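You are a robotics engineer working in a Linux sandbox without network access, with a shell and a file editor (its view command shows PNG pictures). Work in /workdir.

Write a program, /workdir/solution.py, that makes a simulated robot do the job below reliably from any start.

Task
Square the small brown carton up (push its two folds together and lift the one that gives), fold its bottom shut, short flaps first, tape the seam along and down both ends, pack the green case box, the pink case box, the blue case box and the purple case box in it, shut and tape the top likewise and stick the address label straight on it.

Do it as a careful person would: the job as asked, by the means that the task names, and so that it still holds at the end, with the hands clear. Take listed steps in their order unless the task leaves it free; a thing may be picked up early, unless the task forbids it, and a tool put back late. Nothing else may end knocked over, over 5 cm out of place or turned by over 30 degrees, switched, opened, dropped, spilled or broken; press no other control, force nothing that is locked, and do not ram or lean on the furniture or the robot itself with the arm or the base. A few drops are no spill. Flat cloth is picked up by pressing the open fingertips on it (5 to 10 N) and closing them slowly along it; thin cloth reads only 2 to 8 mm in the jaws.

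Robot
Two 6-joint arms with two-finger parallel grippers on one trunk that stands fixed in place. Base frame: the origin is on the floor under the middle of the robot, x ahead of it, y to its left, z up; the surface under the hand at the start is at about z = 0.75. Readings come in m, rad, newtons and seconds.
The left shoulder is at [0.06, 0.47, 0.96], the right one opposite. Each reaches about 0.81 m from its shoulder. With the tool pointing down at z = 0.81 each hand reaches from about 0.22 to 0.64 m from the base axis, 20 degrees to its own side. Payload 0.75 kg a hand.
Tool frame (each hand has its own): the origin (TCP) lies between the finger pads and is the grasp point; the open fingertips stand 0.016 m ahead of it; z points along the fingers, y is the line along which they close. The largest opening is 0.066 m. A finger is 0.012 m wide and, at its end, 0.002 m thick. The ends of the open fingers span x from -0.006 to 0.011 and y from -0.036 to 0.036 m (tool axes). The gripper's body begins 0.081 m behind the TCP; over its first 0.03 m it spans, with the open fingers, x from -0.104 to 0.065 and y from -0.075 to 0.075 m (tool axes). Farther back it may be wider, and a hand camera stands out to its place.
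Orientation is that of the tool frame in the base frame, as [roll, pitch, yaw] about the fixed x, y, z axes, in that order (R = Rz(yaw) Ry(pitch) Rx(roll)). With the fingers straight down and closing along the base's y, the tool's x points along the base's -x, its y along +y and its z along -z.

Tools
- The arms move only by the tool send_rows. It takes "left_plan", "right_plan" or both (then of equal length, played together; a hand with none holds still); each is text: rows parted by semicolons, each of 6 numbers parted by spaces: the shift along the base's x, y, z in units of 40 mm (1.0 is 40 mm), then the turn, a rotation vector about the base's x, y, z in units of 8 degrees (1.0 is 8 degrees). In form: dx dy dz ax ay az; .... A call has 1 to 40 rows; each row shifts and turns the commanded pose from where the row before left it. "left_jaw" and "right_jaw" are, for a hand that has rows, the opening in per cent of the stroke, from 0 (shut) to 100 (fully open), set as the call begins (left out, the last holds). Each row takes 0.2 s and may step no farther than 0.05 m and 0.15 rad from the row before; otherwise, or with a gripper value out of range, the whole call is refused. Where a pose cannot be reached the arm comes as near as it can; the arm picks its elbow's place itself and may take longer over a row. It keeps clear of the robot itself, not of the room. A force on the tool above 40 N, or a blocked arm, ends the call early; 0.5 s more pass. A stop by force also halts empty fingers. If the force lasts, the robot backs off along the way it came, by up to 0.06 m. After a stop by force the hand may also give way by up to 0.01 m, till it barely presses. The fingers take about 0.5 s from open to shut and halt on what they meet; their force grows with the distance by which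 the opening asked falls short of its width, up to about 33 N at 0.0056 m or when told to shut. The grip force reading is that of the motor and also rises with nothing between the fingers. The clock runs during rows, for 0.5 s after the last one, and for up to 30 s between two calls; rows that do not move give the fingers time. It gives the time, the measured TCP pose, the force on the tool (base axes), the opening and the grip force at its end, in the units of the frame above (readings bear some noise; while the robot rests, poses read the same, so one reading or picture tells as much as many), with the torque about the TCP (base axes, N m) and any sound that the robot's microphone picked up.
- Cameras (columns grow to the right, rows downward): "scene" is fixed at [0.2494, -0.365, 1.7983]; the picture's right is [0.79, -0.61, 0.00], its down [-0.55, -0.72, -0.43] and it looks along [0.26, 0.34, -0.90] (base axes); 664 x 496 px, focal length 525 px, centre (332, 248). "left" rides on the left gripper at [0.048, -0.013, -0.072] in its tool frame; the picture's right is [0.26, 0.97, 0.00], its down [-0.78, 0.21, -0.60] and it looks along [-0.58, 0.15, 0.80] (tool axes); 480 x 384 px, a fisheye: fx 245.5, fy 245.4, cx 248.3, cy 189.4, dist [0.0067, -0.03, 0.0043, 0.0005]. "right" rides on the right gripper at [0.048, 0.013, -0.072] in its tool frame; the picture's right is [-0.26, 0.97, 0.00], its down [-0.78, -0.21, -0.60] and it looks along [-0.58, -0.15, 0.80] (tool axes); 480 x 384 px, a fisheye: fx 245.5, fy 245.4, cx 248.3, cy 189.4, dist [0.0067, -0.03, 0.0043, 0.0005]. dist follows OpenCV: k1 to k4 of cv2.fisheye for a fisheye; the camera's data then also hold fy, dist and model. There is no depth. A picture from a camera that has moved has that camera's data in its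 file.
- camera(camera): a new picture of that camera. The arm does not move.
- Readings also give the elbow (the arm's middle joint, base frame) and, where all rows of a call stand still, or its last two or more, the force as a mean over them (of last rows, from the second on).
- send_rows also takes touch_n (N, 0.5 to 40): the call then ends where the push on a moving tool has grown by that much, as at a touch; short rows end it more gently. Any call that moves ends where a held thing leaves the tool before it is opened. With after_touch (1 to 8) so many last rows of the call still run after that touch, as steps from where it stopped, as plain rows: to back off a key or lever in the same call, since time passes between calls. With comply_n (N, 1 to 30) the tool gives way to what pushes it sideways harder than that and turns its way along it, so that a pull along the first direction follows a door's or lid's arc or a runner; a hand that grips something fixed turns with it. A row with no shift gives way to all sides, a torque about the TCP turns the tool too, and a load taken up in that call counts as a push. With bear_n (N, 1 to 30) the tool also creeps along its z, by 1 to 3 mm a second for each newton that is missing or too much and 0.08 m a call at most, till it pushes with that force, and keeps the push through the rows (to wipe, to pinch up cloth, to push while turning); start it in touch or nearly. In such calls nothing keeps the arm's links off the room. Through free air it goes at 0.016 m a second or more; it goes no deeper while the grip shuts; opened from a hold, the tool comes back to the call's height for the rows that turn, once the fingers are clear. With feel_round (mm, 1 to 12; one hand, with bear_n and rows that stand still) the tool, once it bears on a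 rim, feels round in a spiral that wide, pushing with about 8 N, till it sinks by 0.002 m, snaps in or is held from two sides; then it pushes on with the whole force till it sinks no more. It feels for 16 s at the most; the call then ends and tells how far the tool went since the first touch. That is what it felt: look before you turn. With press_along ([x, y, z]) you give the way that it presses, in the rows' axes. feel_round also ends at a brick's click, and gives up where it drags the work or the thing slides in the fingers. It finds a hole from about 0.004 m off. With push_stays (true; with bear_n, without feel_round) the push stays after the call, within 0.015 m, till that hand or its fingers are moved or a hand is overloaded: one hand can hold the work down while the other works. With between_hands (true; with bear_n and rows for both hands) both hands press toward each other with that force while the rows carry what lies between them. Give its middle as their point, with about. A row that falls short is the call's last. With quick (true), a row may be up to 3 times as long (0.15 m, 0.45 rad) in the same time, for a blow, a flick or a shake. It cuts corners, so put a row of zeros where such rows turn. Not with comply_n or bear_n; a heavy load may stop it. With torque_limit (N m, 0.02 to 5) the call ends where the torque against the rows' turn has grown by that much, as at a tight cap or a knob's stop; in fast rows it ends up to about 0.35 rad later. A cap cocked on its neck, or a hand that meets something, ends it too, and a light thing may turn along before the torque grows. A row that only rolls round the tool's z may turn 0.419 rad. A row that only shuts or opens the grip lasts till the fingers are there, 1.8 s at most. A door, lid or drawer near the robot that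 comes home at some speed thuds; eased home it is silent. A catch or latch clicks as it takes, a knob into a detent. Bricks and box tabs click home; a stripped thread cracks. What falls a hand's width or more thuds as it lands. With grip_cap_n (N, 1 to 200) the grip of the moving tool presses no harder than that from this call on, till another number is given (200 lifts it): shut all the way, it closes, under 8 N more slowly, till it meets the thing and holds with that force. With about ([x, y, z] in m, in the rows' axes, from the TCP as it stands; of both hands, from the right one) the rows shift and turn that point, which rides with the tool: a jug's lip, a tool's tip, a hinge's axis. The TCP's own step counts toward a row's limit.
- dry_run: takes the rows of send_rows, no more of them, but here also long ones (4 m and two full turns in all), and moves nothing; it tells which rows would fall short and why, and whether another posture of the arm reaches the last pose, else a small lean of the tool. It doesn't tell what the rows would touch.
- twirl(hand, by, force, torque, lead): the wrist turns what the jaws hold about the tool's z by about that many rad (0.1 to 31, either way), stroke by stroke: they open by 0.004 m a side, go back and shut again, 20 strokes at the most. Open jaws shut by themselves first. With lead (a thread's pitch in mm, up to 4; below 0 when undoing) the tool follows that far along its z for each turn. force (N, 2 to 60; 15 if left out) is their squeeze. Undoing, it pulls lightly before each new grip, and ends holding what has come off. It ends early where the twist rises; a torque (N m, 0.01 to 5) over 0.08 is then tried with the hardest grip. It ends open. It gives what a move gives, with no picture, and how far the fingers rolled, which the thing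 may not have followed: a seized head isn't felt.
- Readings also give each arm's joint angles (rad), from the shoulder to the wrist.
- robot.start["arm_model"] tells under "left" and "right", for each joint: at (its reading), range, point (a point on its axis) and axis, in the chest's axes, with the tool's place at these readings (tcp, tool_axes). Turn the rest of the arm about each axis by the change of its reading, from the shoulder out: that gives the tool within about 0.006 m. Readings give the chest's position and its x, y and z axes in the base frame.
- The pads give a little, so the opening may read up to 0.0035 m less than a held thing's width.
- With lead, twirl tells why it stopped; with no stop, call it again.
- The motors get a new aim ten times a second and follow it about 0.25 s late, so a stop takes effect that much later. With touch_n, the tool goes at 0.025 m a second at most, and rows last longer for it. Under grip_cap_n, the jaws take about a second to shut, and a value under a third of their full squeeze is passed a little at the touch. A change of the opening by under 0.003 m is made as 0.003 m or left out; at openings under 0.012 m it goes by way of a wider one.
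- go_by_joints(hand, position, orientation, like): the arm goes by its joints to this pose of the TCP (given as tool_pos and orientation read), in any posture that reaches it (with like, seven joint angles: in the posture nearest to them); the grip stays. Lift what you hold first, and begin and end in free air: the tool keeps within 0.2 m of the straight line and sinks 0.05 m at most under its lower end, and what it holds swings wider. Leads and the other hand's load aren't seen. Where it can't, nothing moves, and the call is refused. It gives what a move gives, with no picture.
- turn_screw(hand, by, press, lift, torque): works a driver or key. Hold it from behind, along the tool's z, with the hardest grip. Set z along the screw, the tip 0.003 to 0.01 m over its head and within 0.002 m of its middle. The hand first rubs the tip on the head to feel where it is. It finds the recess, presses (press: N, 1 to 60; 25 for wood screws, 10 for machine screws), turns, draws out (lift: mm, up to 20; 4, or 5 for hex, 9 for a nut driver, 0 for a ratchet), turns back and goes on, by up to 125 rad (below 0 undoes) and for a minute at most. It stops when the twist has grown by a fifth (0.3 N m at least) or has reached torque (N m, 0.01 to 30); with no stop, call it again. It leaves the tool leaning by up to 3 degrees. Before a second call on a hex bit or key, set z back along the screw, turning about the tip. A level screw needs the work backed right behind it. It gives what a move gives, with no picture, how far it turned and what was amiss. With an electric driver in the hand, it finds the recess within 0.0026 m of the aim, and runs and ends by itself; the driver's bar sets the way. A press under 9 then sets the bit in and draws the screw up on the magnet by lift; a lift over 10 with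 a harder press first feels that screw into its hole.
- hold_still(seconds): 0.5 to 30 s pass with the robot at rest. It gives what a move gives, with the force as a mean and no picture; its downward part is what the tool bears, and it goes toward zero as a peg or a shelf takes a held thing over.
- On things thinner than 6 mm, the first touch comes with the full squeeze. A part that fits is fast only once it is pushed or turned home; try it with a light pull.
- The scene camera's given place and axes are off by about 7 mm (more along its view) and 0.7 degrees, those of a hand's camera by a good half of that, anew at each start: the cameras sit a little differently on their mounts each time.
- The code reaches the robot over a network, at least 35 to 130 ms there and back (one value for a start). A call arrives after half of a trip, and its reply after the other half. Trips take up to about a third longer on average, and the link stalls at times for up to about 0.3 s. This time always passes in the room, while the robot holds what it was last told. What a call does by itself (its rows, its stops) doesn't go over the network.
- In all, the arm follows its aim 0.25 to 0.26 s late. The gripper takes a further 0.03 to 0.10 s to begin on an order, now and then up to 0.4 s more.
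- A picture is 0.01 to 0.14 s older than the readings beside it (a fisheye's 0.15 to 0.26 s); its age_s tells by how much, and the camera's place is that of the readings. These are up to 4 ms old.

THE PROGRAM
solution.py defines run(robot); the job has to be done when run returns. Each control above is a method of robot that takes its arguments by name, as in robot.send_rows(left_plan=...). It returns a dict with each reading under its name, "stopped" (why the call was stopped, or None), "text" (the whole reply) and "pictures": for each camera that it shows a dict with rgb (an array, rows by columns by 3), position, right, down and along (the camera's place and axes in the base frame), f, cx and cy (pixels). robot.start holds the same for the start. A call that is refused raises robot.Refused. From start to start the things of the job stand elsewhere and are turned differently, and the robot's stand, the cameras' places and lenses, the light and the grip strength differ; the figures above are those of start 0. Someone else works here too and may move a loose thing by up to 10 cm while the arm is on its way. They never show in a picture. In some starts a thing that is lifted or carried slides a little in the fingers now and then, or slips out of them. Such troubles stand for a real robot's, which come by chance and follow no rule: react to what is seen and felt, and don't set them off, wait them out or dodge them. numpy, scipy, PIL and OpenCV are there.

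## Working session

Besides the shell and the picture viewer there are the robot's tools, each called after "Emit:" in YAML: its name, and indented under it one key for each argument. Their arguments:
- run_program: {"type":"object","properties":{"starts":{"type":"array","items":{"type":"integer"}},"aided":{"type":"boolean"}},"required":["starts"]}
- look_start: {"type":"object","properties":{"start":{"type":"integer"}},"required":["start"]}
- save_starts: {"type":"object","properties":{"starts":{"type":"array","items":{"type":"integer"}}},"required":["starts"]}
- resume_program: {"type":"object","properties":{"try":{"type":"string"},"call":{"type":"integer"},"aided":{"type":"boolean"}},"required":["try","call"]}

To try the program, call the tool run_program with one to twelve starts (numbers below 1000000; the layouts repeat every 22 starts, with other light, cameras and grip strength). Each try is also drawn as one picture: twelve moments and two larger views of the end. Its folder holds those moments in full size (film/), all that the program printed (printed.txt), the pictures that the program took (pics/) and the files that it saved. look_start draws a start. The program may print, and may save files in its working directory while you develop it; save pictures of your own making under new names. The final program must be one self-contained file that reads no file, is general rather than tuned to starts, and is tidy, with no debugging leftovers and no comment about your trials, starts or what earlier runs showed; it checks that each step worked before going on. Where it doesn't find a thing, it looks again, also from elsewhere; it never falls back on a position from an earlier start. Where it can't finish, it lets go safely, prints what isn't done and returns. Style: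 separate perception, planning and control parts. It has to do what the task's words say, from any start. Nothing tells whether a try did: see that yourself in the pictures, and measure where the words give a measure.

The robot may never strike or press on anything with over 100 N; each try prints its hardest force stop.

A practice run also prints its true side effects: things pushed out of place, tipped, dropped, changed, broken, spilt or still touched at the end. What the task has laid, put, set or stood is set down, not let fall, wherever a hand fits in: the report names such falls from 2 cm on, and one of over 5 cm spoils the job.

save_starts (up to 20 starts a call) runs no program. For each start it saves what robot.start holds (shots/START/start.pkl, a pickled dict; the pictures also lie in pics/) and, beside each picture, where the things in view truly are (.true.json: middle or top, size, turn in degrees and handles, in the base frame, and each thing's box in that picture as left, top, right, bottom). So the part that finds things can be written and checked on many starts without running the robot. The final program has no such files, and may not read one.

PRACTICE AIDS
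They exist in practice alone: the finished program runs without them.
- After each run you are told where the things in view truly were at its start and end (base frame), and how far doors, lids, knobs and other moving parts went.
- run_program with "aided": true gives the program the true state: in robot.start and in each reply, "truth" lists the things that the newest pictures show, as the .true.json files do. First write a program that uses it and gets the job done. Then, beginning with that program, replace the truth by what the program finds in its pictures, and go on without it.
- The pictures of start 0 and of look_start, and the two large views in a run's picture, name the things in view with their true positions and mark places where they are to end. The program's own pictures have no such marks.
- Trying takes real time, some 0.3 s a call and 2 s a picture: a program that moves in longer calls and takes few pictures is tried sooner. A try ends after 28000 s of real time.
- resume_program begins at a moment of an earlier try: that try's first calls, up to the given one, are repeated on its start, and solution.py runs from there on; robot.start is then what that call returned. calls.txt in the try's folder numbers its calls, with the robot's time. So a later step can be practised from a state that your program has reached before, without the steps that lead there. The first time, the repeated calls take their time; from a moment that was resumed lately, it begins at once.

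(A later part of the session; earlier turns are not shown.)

```bash
cd /workdir; cat final/j_taping.py
```

```text
# ======================================================================================
# The steps: taping
# ======================================================================================

GUN_WEIGHT = 3.5
ROLLER = 0.0115
TOP = LONG_RIM + CARD
END = HALF_LENGTH + CARD


def gun_grip(tilt):
    """The tool's pose in the gun's frame. It grips deep and from behind, so that the handle's tail bears on the hand."""
    axes = frame([sin(tilt), 0, -cos(tilt)], -Y)
    return np.array([-0.19, GUN_HANDLE[1], 0]) + axes[:, 2] * 0.0106, axes


class Taping(Skill):
    """Works the tape gun with the right hand."""

    gun_place = None

    def _gun_at(self, along, height, slope, aside=0.0):
        """The tool's pose with the roller there, measured from the middle of the top, and the handle raised by `slope`."""
        carton = self.carton
        forward = -carton.along * cos(slope) - Z * sin(slope)
        axes = np.column_stack([forward, np.cross(carton.near, forward), carton.near])
        return self.holding('right', (carton.at(along, aside, TOP + height), axes))

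    def _ready(self):
        return self._gun_at(-END - 0.07, 0.03, 68)

    def take_gun(self):
        body, arm = self.body, self.arms['right']

        def make():
            grip = compose(rigid_pose(self.world['gun']), gun_grip(41))
            return [shifted(grip, Z * height) for height in (0.08, 0.03, 0, 0.13)]

        for _ in range(4):
            before = self.world['gun']
            body.travel('right', min(ik('right', make()[0]), key=lambda q: abs(q[3] + q[5] + math.pi), default=arm.goal), 0.05)
            if not self.scout.sees('gun', LYING_DOUBT, 'right', 'scene'):
                self.scout.locate('gun')
            elif norm(self.world['gun'][:2] - before[:2]) < 0.015 and abs(self.world['gun'][3] - before[3]) < 6:
                break
        else:
            raise Trouble('the tape gun is not where it lay')
        poses = make()
        body.move(right=poses[1])
        body.settle('right')
        body.move(0.03, right=poses[2])
        body.settle('right', within=0.002, tries=2)
        body.move(jaws={'right': 0}, grip=200, rest=1.0)
        if not 0.016 < arm.gap < 0.027:
            raise Trouble('the tape gun was not gripped')
        self.gun_place = self.world['gun']
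        arm.load = Load('gun', inverse(gun_grip(33)), GUN_BALLS, GUN_WEIGHT)
        self.world.forget('gun')
        self.scout.lying.discard('gun')
        body.move(0.04, right=poses[3], rest=2)
        self.check_load('right')

    def _hold_flaps(self):
        """The left fingertips press both long flaps shut near the left end."""
        body, carton = self.body, self.carton

        def make(height, pitch, force=0):
            return (*with_tip(self.carton.at(0.088, 0, TOP + height), pointing(-self.carton.along, pitch)), -Z * force)

        body.approach('left', lambda: [make(0.075, 38), make(0, 26)], [(0,)], WIDE, without=['carton'])
        if not self.scout.sees('carton', FOLDED_DOUBT / 2, 'left', 'scene') or norm(self.carton.middle - carton.middle) > 0.012:
            raise Trouble('the carton is not where it stood')
        body.move(left=make(0.055, 38))
        body.settle('left')
        body.move(0.03, left=[make(0.035, 36, 3), make(0.015, 32, 8), make(0.004, 26, 18)])
        self.world.expect('carton', self.carton.but(upper=90).numbers, FOLDED_DOUBT)
        self.scout.sees('carton', carton_doubt(place=0.004, yaw=2, long=3), 'scene')

    def _hold_side(self):
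        """The left fingertips press the carton down at its far side, clear of the gun."""
        def make(yaw, pitch, height=0.03, force=0):
            carton = self.carton
            axes = pointing(rz(yaw) @ carton.near, pitch)
            return [(*with_tip(carton.at(-0.01, -0.058, TOP + height), axes), -Z * force)]

        options = [(abs(yaw) / 30 + abs(pitch - 30) / 20, yaw, pitch) for yaw in (0, 15, 30, 45) for pitch in (25, 32, 40)]
        chosen = self.body.approach('left', make, options, 0)
        self.body.move(left=make(*chosen, 0.012))
        self.body.settle('left')
        self.body.move(0.03, left=make(*chosen, 0.004, 18))

    def _lift_left(self):
        arm = self.arms['left']
        self.body.move(0.04, left=[(*arm.wanted, np.zeros(3)), shifted(arm.wanted, Z * 0.035)])

    def _roll(self, *steps, speed=0.05):
        """Each step: the roller's place along and over the top, the handle's slope, and the push inward and down."""
        along, poses, hold = self.carton.along, [], []
        for a, height, slope, inward, down in steps:
            poses.append((*self._gun_at(a, height, slope), along * inward - Z * down))
            hold.append((*self.arms['left'].wanted, self.arms['left'].push * Z - along * inward))
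        self.body.move(speed, 20, right=poses, **({'left': hold} if self.arms['left'].push.any() else {}))

    def tape(self):
        """Rolls the tape up the right end wall, along the seam and down the left end wall, and pulls it off."""
        body, wall, on_top = self.body, END + ROLLER, ROLLER
        self._hold_flaps()
        body.move(0.08, 22, right=self._ready())
        self.check_load('right')
        body.move(right=[self._gun_at(-wall - 0.04, -0.05, 80), self._gun_at(-wall - 0.012, -0.05, 84)])
        body.settle('right')
        self._roll((-wall, -0.05, 84, 4, 0), (-wall, -0.048, 84, 10, 0), (-wall, -0.04, 84, 10, 0), speed=0.02)
        self._roll((-wall, -0.015, 79, 10, 1), (-wall + 0.001, 0.003, 73, 9, 3), (-END + 0.002, on_top, 66, 5, 7),
                   (-0.10, on_top, 64, 2, 9), (-0.06, on_top, 60, 2, 9))
        self._lift_left()
        body.move(left=shifted(self.arms['left'].wanted, -self.carton.near * 0.14 + self.carton.along * 0.02))
        self._hold_side()
        self._roll(*[(a, on_top, slope, 2, 9) for a, slope in ((-0.02, 54), (0.03, 46), (0.08, 36), (0.118, 26))])
        self._roll((END + 0.007, 0.009, 18, -3, 6), (wall, 0, 11, -7, 2), (wall, -0.012, 8, -9, 0), (wall, -0.055, 8, -9, 0), speed=0.025)
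        self._roll((wall + 0.012, -0.052, 10, 0, 0), (wall + 0.06, -0.03, 20, 0, 0), (wall + 0.12, 0.03, 30, 0, 0))
        self._lift_left()
        self.scout.park('left')

    def put_gun(self):
        """Lays the gun down where it was taken from."""
        body, arm = self.body, self.arms['right']
        body.move(0.08, 22, right=[self._gun_at(0.12, 0.07, 35), self._gun_at(-0.05, 0.07, 50), self._ready()])
        lying = rigid_pose(self.gun_place)
        body.move(0.08, 22, right=shifted(self.holding('right', lying), Z * 0.11))
        self.check_load('right')
        down = self.holding('right', lying)
        body.move(right=shifted(down, Z * 0.012))
        body.settle('right', within=0.003, tries=2)
        arm.load = None
        body.move(0.02, right=shifted(down, -Z * 0.001), rest=0.4)
        body.move(jaws={'right': 0.05}, rest=0.8)
        body.move(right=[backed(down, 0.02, 0.01), backed(down, 0.03, 0.08)])
        self.world.expect('gun', self.gun_place, LYING_DOUBT)
        self.scout.lying.add('gun')
        self.scout.sees('gun', 2 * LYING_DOUBT, 'right')
        self.scout.park('right')
```

```bash
cd /workdir; cat /tmp/a.py; cat tools/mock_hooks.py tools/mock2.py tools/mock.py build.py; cat tools/dev.py
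```

```text
exec(open('/workdir/tools/F.py').read())
held=inverse(gun_grip(33)); print(held[0])
def gp(c,a,h,sl,yaw=0):
    f=-c.along*cos(sl)-Z*sin(sl); ax=rz(yaw)@np.column_stack([f,np.cross(c.near,f),c.near]); return compose((c.at(a,0,TOP+h),ax),gun_grip(33))
w=END+ROLLER
path=[(-END-.07,.03,68),(-w-.04,-.05,80),(-w,-.05,84),(-w,0,73),(-.1,.012,64),(-.02,.012,54),(.03,.012,46),(.08,.012,36),(.118,.012,26),(END+.007,.009,18),(w,0,11),(w,-.055,8)]
balls=np.vstack([hand_balls('right',.022),placed_balls(GUN_BALLS,held)]); room=Room('right',balls,[])
REACH=.605
for low in (0,):
 for x,y,psi in [(.435,-.16,55),(.435,-.16,65),(.435,-.2,55),(.435,-.2,65),(.435,-.24,55),(.435,-.16,75),(.45,-.2,70),(.435,-.2,45),(.41,-.2,80),(.435,-.12,65)]:
  o=[]
  for lift in (0,90):
    c=Carton([x,y,0,psi,0,0]+[90]*4+[lift]*4); P=[gp(c,*p) for p in path]
    R=list(postures('right',P)); st=[stretch('right',p) for p in P]
    o.append('A %.3f top %.3f B %.3f '%(max(st[:4]),max(st[4:9]),max(st[9:]))+' '.join('str %.1f cl %.0f q5 %.0f..%.0f'%(max(strain('right',q) for q in r),min(room.clearance(q) for q in r)*1e3,*np.degrees([min(q[4] for q in r),max(q[4] for q in r)])) for r in R[:1]))
  print(x,y,psi,' || '.join(o))
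print([np.round(p[0]-.2*p[1][:,2],2) for p in P[::3]+P[-1:]])

class _Mock:
    class Refused(Exception): pass
    def __init__(s,start):
        s.start=start; s.q={h:np.delete(np.array(start[h+'_joint angles']),2) for h in HANDS}; s.cmd={h:fk(h,s.q[h]) for h in HANDS}; s.gap=dict.fromkeys(HANDS,WIDE); s.held=dict.fromkeys(HANDS,0); s.t=0; s.job=None; s.worst={}
    def reply(s):
        r={'stopped':None,'time_s':s.t}
        for h in HANDS: r.update({h+'_joint angles':np.insert(s.q[h],2,0),h+'_finger_gap':s.gap[h],h+'_contact_force':[0,0,0]})
        return r
    def note(s,key,c,lim):
        if c<lim:
            import sys; f=sys._getframe(); names=[]
            while f: names.append(f); f=f.f_back
            f=[f for f in names if isinstance(f.f_locals.get('self'),(Skill,Scout))][0]
            k='%s:%d %s'%(f.f_code.co_name,f.f_lineno,key); s.worst[k]=min(s.worst.get(k,9),c)
    def send_rows(s,**a):
        rows={h:np.array([[float(x) for x in r.split()] for r in a[h+'_plan'].split(';')]) for h in HANDS if h+'_plan' in a}
        assert len({len(r) for r in rows.values()})==1; b=s.job.body; w=s.job.world
        for h in rows:
            assert np.linalg.norm(rows[h][:,:3],axis=1).max()*.04<=.05 and np.linalg.norm(rows[h][:,3:],axis=1).max()*math.radians(8)<=.15
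            if h+'_jaw' in a:
                g=a[h+'_jaw']/100*WIDE; p,R=fk(h,s.q[h])
                if g>=s.held[h]: s.held[h]=0
                if g<s.gap[h] and not s.held[h]:
                    for n,wd in [(c,.054) for c in COLOURS]+[('gun',.0216)]:
                        if n in w and g<wd<s.gap[h] and w.shape(n).distance(p[None])[0]<.021: s.held[h]=wd
                s.gap[h]=max(g,s.held[h])
        for k in range(len(rows[h])):
            for h in rows:
                r=rows[h][k]; s.cmd[h]=(s.cmd[h][0]+r[:3]*.04,turn(r[3:]*math.radians(8))@s.cmd[h][1]); q=nearest(h,s.cmd[h],s.q[h])
                assert q is not None and np.abs(q-s.q[h]).max()<1,'jump %s %s'%(s.q[h],q)
                s.q[h]=q
            s.t+=.2
            if k%2==0:
                for h in rows:
                    balls=arm_balls(h,s.q[h],b.arms[h].balls(s.gap[h])); o=OTHER[h]
                    s.note(h[0]+' arms',gaps(balls,arm_balls(o,s.q[o],b.arms[o].balls(s.gap[o]))).min(),.004)
                    s.note(h[0]+' furniture',(FURNITURE.distance(balls[:,:3])-balls[:,3]).min(),.004)
                    s.note(h[0]+' reach',.6-stretch(h,s.cmd[h]),.015); s.note(h[0]+' q5',abs(s.q[h][4])/1e3,.00012)
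                    for n in w.things:
                        if n!='carton' and not (n in COLOURS+('gun',) and w.shape(n).distance(s.cmd[h][0][None])[0]<.03): s.note(h[0]+' '+n,(w.shape(n).distance(balls[:,:3])-balls[:,3]).min(),.002)
        s.t+=.5; return s.reply()
    def go_by_joints(s,**a): return s.reply()
    def hold_still(s,seconds): s.t+=seconds; return s.reply()
def mock(start,N):
    SAG[:]=0; PLAY[:]=0; PLAY_UNDER_LOAD[:]=0; STIFFNESS[:]=1e9; m=_Mock(start)
    if 'gun' not in N: c=Carton(N['carton']); N['gun']=np.array([.62,corners(c.shape)[:,1].min()-.165,GUN_HEIGHT,5,0,0])
    def look(self,camera,sought=None):
        for n in self.lying:
            if n not in self.world: self.world.expect(n,N[n],np.ones(len(N[n])))
        return dict.fromkeys(self.world.things,True)
    Scout.look=look; World.unsure=lambda s,h:0
    init=Job.__init__
    def init2(self,robot): init(self,robot); m.job=self
    Job.__init__=init2
    if 'mock_more' in globals(): mock_more(m)
    job=run(m)
    print('t%.0f n%d'%(m.t,job.body.robot.n),'; '.join('%s %.1f'%(k,v*1e3) for k,v in m.worst.items()))
def mock_more(m):
    Skill.check_load=lambda self,hand:None
"""mock2.py starts(a-b,c) [until] : kinematic dry run of final/"""
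import sys,glob,pickle,io,contextlib,time,os
os.environ['OMP_NUM_THREADS']=os.environ['OPENBLAS_NUM_THREADS']='1'
def one(s):
    G={'__name__':'m'}; exec(open('/workdir/tools/F.py').read(),G); N=G['true_numbers'](G['truth'](s))
    src=''.join(open(f).read() for f in sorted(glob.glob('/workdir/final/[a-y]_*.py')))
    D={'mock':1,'keep':0,'until':sys.argv[2] if len(sys.argv)>2 else None,'trace':sys.argv[3].split(',') if len(sys.argv)>3 else None}
    exec(compile(src+'\nDEV=%r\n'%D+open('/workdir/tools/dev.py').read()+open('/workdir/tools/mock_hooks.py').read(),'sol','exec'),G)
    out=io.StringIO(); t=time.time()
    with contextlib.redirect_stdout(out): G['mock'](pickle.load(open('/workdir/shots/%d/start.pkl'%s,'rb')),N)
    return '%2d (%.0fs) %s'%(s,time.time()-t,out.getvalue().strip())
if __name__=='__main__':
    S=[]
    for p in sys.argv[1].split(','): a=p.split('-'); S+=range(int(a[0]),int(a[-1])+1)
    from multiprocessing import Pool
    with Pool(min(len(S),os.cpu_count())) as P:
        for o in P.imap(one,S): print(o)
"""kinematic stand-in: python3 tools/mock.py RUN LOGINDEX  (runs solution.py; truth and pictures are frozen from that log entry on)"""
import sys,pickle,glob,os,numpy as np
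from scipy.spatial.transform import Rotation as Rot
G={}; exec(open('/workdir/src/base.py').read(),G)
L=pickle.load(open(glob.glob('/workdir/runs/%s*/log.pkl'%sys.argv[1])[0],'rb')); n=int(sys.argv[2]); n%=len(L)
class Refused(Exception): pass
class R:
    Refused=Refused
    def __init__(s):
        s.base=dict(next(e[1] for e in L[n::-1] if 'left_tool_pos' in e[1]))
        s.p={h:(np.array(s.base[h+'_tool_pos']),Rot.from_euler('xyz',s.base[h+'_orientation']).as_matrix()) for h in G['SIDE']}
        s.q={h:np.delete(np.array(s.base[h+'_joint angles']),2) for h in s.p}; s.t=0; s.start=s.read(); s.start['pictures']=L[0][1].get('pictures',{})
    def read(s):
        d=dict(s.base,stopped=None,text='',time_s=s.t)
        for h,(p,M) in s.p.items():
            d[h+'_tool_pos']=list(p); d[h+'_orientation']=list(Rot.from_matrix(M).as_euler('xyz')); d[h+'_joint angles']=list(np.insert(s.q[h],2,0)); d[h+'_contact_force']=[0,0,0]
        return d
    def send_rows(s,**k):
        for h in s.p:
            if h+'_plan' not in k: continue
            rows=[np.array(r.split(),float) for r in k[h+'_plan'].split(';')]; assert len(rows)<=40; bad=0
            for r in rows:
                d=r[:3]*.04; w=np.radians(r[3:]*8); assert np.linalg.norm(d)<=.05 and np.linalg.norm(w)<=.15,(d,w)
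                s.p[h]=(s.p[h][0]+d,Rot.from_rotvec(w).as_matrix()@s.p[h][1]); S=G['ik'](h,*s.p[h])
                if S:
                    q=min(S,key=lambda q:np.abs(q-s.q[h]).sum())
                    if np.abs(q-s.q[h]).max()>0.6: print('   !! jump',h,np.degrees(s.q[h]).astype(int),np.degrees(q).astype(int))
                    s.q[h]=q
                else: bad+=1
            if bad: print('   !! out of reach',h,bad,'of',len(rows),np.degrees(s.q[h]).astype(int))
        s.t+=.2*len(rows)+.5; return s.read()
    def go_by_joints(s,hand,position,orientation,like=None):
        s.p[hand]=(np.array(position),Rot.from_euler('xyz',orientation).as_matrix()); S=G['ik'](hand,*s.p[hand]); q0=s.q[hand] if like is None else np.delete(like,2)
        s.q[hand]=min(S,key=lambda q:np.abs(q-q0).sum()); return s.read()
    def hold_still(s,seconds): return s.read()
    def camera(s,camera):
        d=s.read(); order=L[n:]+L[n::-1]
        e=next((e[1] for e in order if camera in e[1].get('pictures',{}) and e[1].get('truth')),None) or next((e[1] for e in order if camera in e[1].get('pictures',{})),{'pictures':{camera:None}})
        d['pictures']=e['pictures']; d['truth']=e.get('truth',[]); return d
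os.makedirs('/tmp/mock',exist_ok=True); os.chdir('/tmp/mock')
import runpy; runpy.run_path('/workdir/solution.py')['run'](R())
#!/usr/bin/env python3
"""build.py [final] | [from=RUNNO:step] [until=step] [trace=a,b] [truths=1] [looks=1] [extra=file]"""
import sys,glob,pickle,re
src=''.join(open(f).read() for f in sorted(glob.glob('/workdir/final/[a-y]_*.py')))
if sys.argv[1:]!=['final']:
    D=dict(a.split('=') for a in sys.argv[1:])
    for k in D:
        if D[k].isdigit(): D[k]=int(D[k])
    if 'trace' in D: D['trace']=D['trace'].split(',')
    if 'from' in D:
        no,step=D.pop('from').split(':'); d=glob.glob('/workdir/runs/%s*'%(no if '_' in no else no.zfill(3)))
        d=[x for x in d if x.endswith(no)] if '_' in no else d; assert len(d)==1,d
        D['resume']=d[0]+'/ck_%s.pkl'%step
        print('resume',d[0].split('/')[-1],re.search(r'== %s #(\d+)'%step.replace('_',' '),open(d[0]+'/printed.txt').read()).group(1))
    src+='\nDEV=%r\n'%D+open('/workdir/tools/dev.py').read()
    if 'extra' in D: src+=open(D['extra']).read()
open('/workdir/solution.py','w').write(src)

# ---------------- development hooks ----------------
import pickle as _pk, os as _os, glob as _gl, traceback as _tb, time as _tm, io as _io
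np.set_printoptions(precision=3,suppress=True,linewidth=200)
class _Proxy:
    def __init__(s,r,n): s.r=r; s.n=n; s.start=r.start; s.Refused=r.Refused; s.truth={}; s.fresh=[]; s.last=r.start; s.pics=0
    def __getattr__(s,k):
        f=getattr(s.r,k)
        def call(**a):
            s.n+=1; r=f(**a)
            if 'time_s' in r: s.last=r
            if r.get('truth') is not None and k=='camera':
                t=r['truth']; s.fresh=t['things'] if isinstance(t,dict) else t; s.truth.update({x['name']:x for x in s.fresh})
            if r.get('stopped'): print('  #%d STOP %s'%(s.n,str(r['stopped'])[:90]))
            if r.get('heard') and DEV.get('heard',1): print('  #%d heard %s'%(s.n,r['heard']))
            return r
        return call
class _P(_pk.Pickler):
    def persistent_id(s,o):
        if isinstance(o,_Proxy): return 'robot'
        if isinstance(o,View): return 'none'
        if isinstance(o,type) and globals().get(o.__name__) is o: return 'class '+o.__name__
class _U(_pk.Unpickler):
    def persistent_load(s,k): return s.robot if k=='robot' else None if k=='none' else globals()[k[6:]]
def true_carton(fresh):
    T={t['name'][19:]:t for t in fresh if 'carton' in t['name']}; A=[];B=[]
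    for n,t in T.items():
        if n.endswith('flap') and 'pivot' in t:
            s,e=n.split()[:2]; e=1 if e=='top' else -1
            A.append({'front':(0,-.085,.0505*e),'back':(0,.085,.0505*e),'left':(.12,0,.047*e),'right':(-.12,0,.047*e)}[s]); B.append(t['pivot'])
    th=[T[k]['now'] for k in ('left wall','right wall') if k in T]+[180-T[k]['now'] for k in ('back wall',) if k in T]
    fl=lambda e:' '.join('%.0f'%T[k]['now'] if k in T else '?' for k in ['%s %s flap'%(s,e) for s in ('left','front','right','back')])
    o='th %s bot %s top %s'%(th[:1],fl('bottom'),fl('top'))
    if len(A)>2 and th:
        A=np.array(A); A[:,0]-=A[:,1]*cos(th[0]); A[:,1]*=sin(th[0]); B=np.array(B); R=Rotation.align_vectors(B-B.mean(0),A-A.mean(0))[0].as_matrix(); c=B.mean(0)-R@A.mean(0)
        o='%s yaw %.1f t %s '%(np.round(c*1e3).astype(int),math.degrees(math.atan2(-R[0,0],R[1,0])),np.round(R[:,2],2))+o
    elif '' in T: o='front %s yaw %s tilt %s '%(T['']['centre'],T['']['yaw']+90,T['']['tilt'])+(o if th else '')
    return o
def report(job,tag='',shoot=True,things=True):
    p=job.body.robot; w=job.world
    if DEV.get('mock'): return
    if shoot: p.camera(camera='scene')
    if 'carton' in w:
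        c=Carton(w['carton']); print('   %s est %s yaw %.1f roll %.0f sh %.1f up %s'%(tag,np.round(c.middle*1e3).astype(int),c.yaw,c.roll,c.shear,np.round(c.upper).astype(int)))
    if p.fresh:
        print('   %s tru %s'%(tag,true_carton(p.fresh)))
        T={t['name']:t for t in p.fresh}; o=[]
        for n in COLOURS:
            t=T.get(n+' case box')
            if t and n in w: e=w[n][:3]-t['centre']; o.append('%s %.0f %.0f %.0f'%(n[:2],*e[:2]*1e3,wrap(w[n][3]-t['yaw'],180)))
        if things and o: print('   box err',' | '.join(o))
def where(job,tag=''):
    b=job.body; o='   #%d %s'%(b.robot.n,tag); I=lambda v:' '.join('%d'%round(x) for x in v)
    for h,a in b.arms.items():
        if np.abs(a.goal-PARKED[h]).max()>0.01: o+=' |%s tip %s e(%s) F(%s) g%.1f'%(h[0].upper(),I(tip_of(a.pose)*1e3),I((tip_of(a.pose)-tip_of(a.wanted))*1e3),I(b.robot.last[h+'_contact_force']),a.gap*1e3)
    print(o)
def _wrap_moves(job):
    if not DEV.get('trace'): return
    for fn in ('move','settle'):
        def make(f,fn):
            def g(self,*a,**k):
                import sys; fr=sys._getframe(1)
                try: return f(self,*a,**k)
                finally:
                    if job.tracing and fr.f_code.co_name not in ('travel','look_from'):
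                        where(job,'%s:%d%s'%(fr.f_code.co_name,fr.f_lineno,fn[0]*(fn!='move')))
                        if DEV.get('truths') and fn=='move' and not DEV.get('mock'):
                            self.robot.camera(camera=DEV['truths'] if DEV['truths']!=1 else 'scene'); t=true_carton(self.robot.fresh)
                            if t!=getattr(job,'_t',''): print('        ',t)
                            job._t=t
            return g
        setattr(Body,fn,make(getattr(Body,fn),fn))
def _wrap_looks(job):
    f=Scout.look
    def g(self,camera,sought=None):
        v=f(self,camera,sought)
        if DEV.get('looks') or any(x is False and (camera=='scene' or n in (sought,'carton')) for n,x in v.items()): print('   #%d look %s'%(self.body.robot.n,camera),' '.join(n[:3]+{True:'+',False:'!',None:'?'}[x] for n,x in v.items() if DEV.get('looks') or x is False))
        if DEV.get('keep',1) and self.view is not None:
            _pk.dump((self.world.__dict__,self.view.given,self.view.fix,camera,{h:a.reading for h,a in self.body.arms.items()}),open('look%03d.pkl'%self.body.robot.n,'wb'))
            img=np.ascontiguousarray(self.view.rgb[...,::-1]); sh=Shape.joined([self.world.shape(n) for n in self.world.things]); e=Edges(self.view,sh,self.view.fix)
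            if len(e.panel):
                for p in self.view.project(e.points(sh)): cv2.circle(img,tuple(np.round(p*8).astype(int)),6,(0,0,255),-1,cv2.LINE_AA,3)
            cv2.imwrite('look%03d.jpg'%self.body.robot.n,img)
        return v
    Scout.look=g
def run(robot):
    proxy=_Proxy(robot,0); job=Job(proxy); first=0
    if DEV.get('resume'):
        u=_U(open(DEV['resume'],'rb')); u.robot=proxy; n,name,state=u.load(); proxy.n=n
        fresh=job; job.world,job.body,job.scout=state['world'],state['body'],state['scout']
        for k,v in fresh.__dict__.items():
            if isinstance(v,Skill): v.__dict__.update(state[k].__dict__ if k in state else dict(body=job.body,scout=job.scout,world=job.world,arms=job.body.arms))
        first=[s[0] for s in job.steps()].index(name)+1
    job.tracing=False; _wrap_moves(job); _wrap_looks(job)
    for name,step in job.steps()[first:]:
        job.tracing=any(k in name for k in DEV.get('trace') or ()); t0=_tm.process_time()
        try: (globals().get('dev_'+name.replace(' ','_')) and (lambda:globals()['dev_'+name.replace(' ','_')](job)) or (lambda:job.do(name,step)))()
        except Exception as e:
            tb=_tb.extract_tb(e.__traceback__); print('FAILED',name,'#%d'%proxy.n,repr(e),' < '.join('%s:%d'%(f.name,f.lineno) for f in tb[:1:-1][:5])); 
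            if not DEV.get('mock'): where(job); report(job)
            return job
        if not DEV.get('mock'):
            job.tracing=False; report(job,things=DEV.get('boxes',0)) if DEV.get('report',1) else 0
            _P(open('ck_%s.pkl'%name.replace(' ','_'),'wb')).dump((proxy.n,name,{k:v for k,v in job.__dict__.items()}))
            print('== %s #%d t%.0f cpu%.0f'%(name,proxy.n,proxy.last['time_s'],_tm.process_time()-t0))
        if name==DEV.get('until'): break
    return job
```

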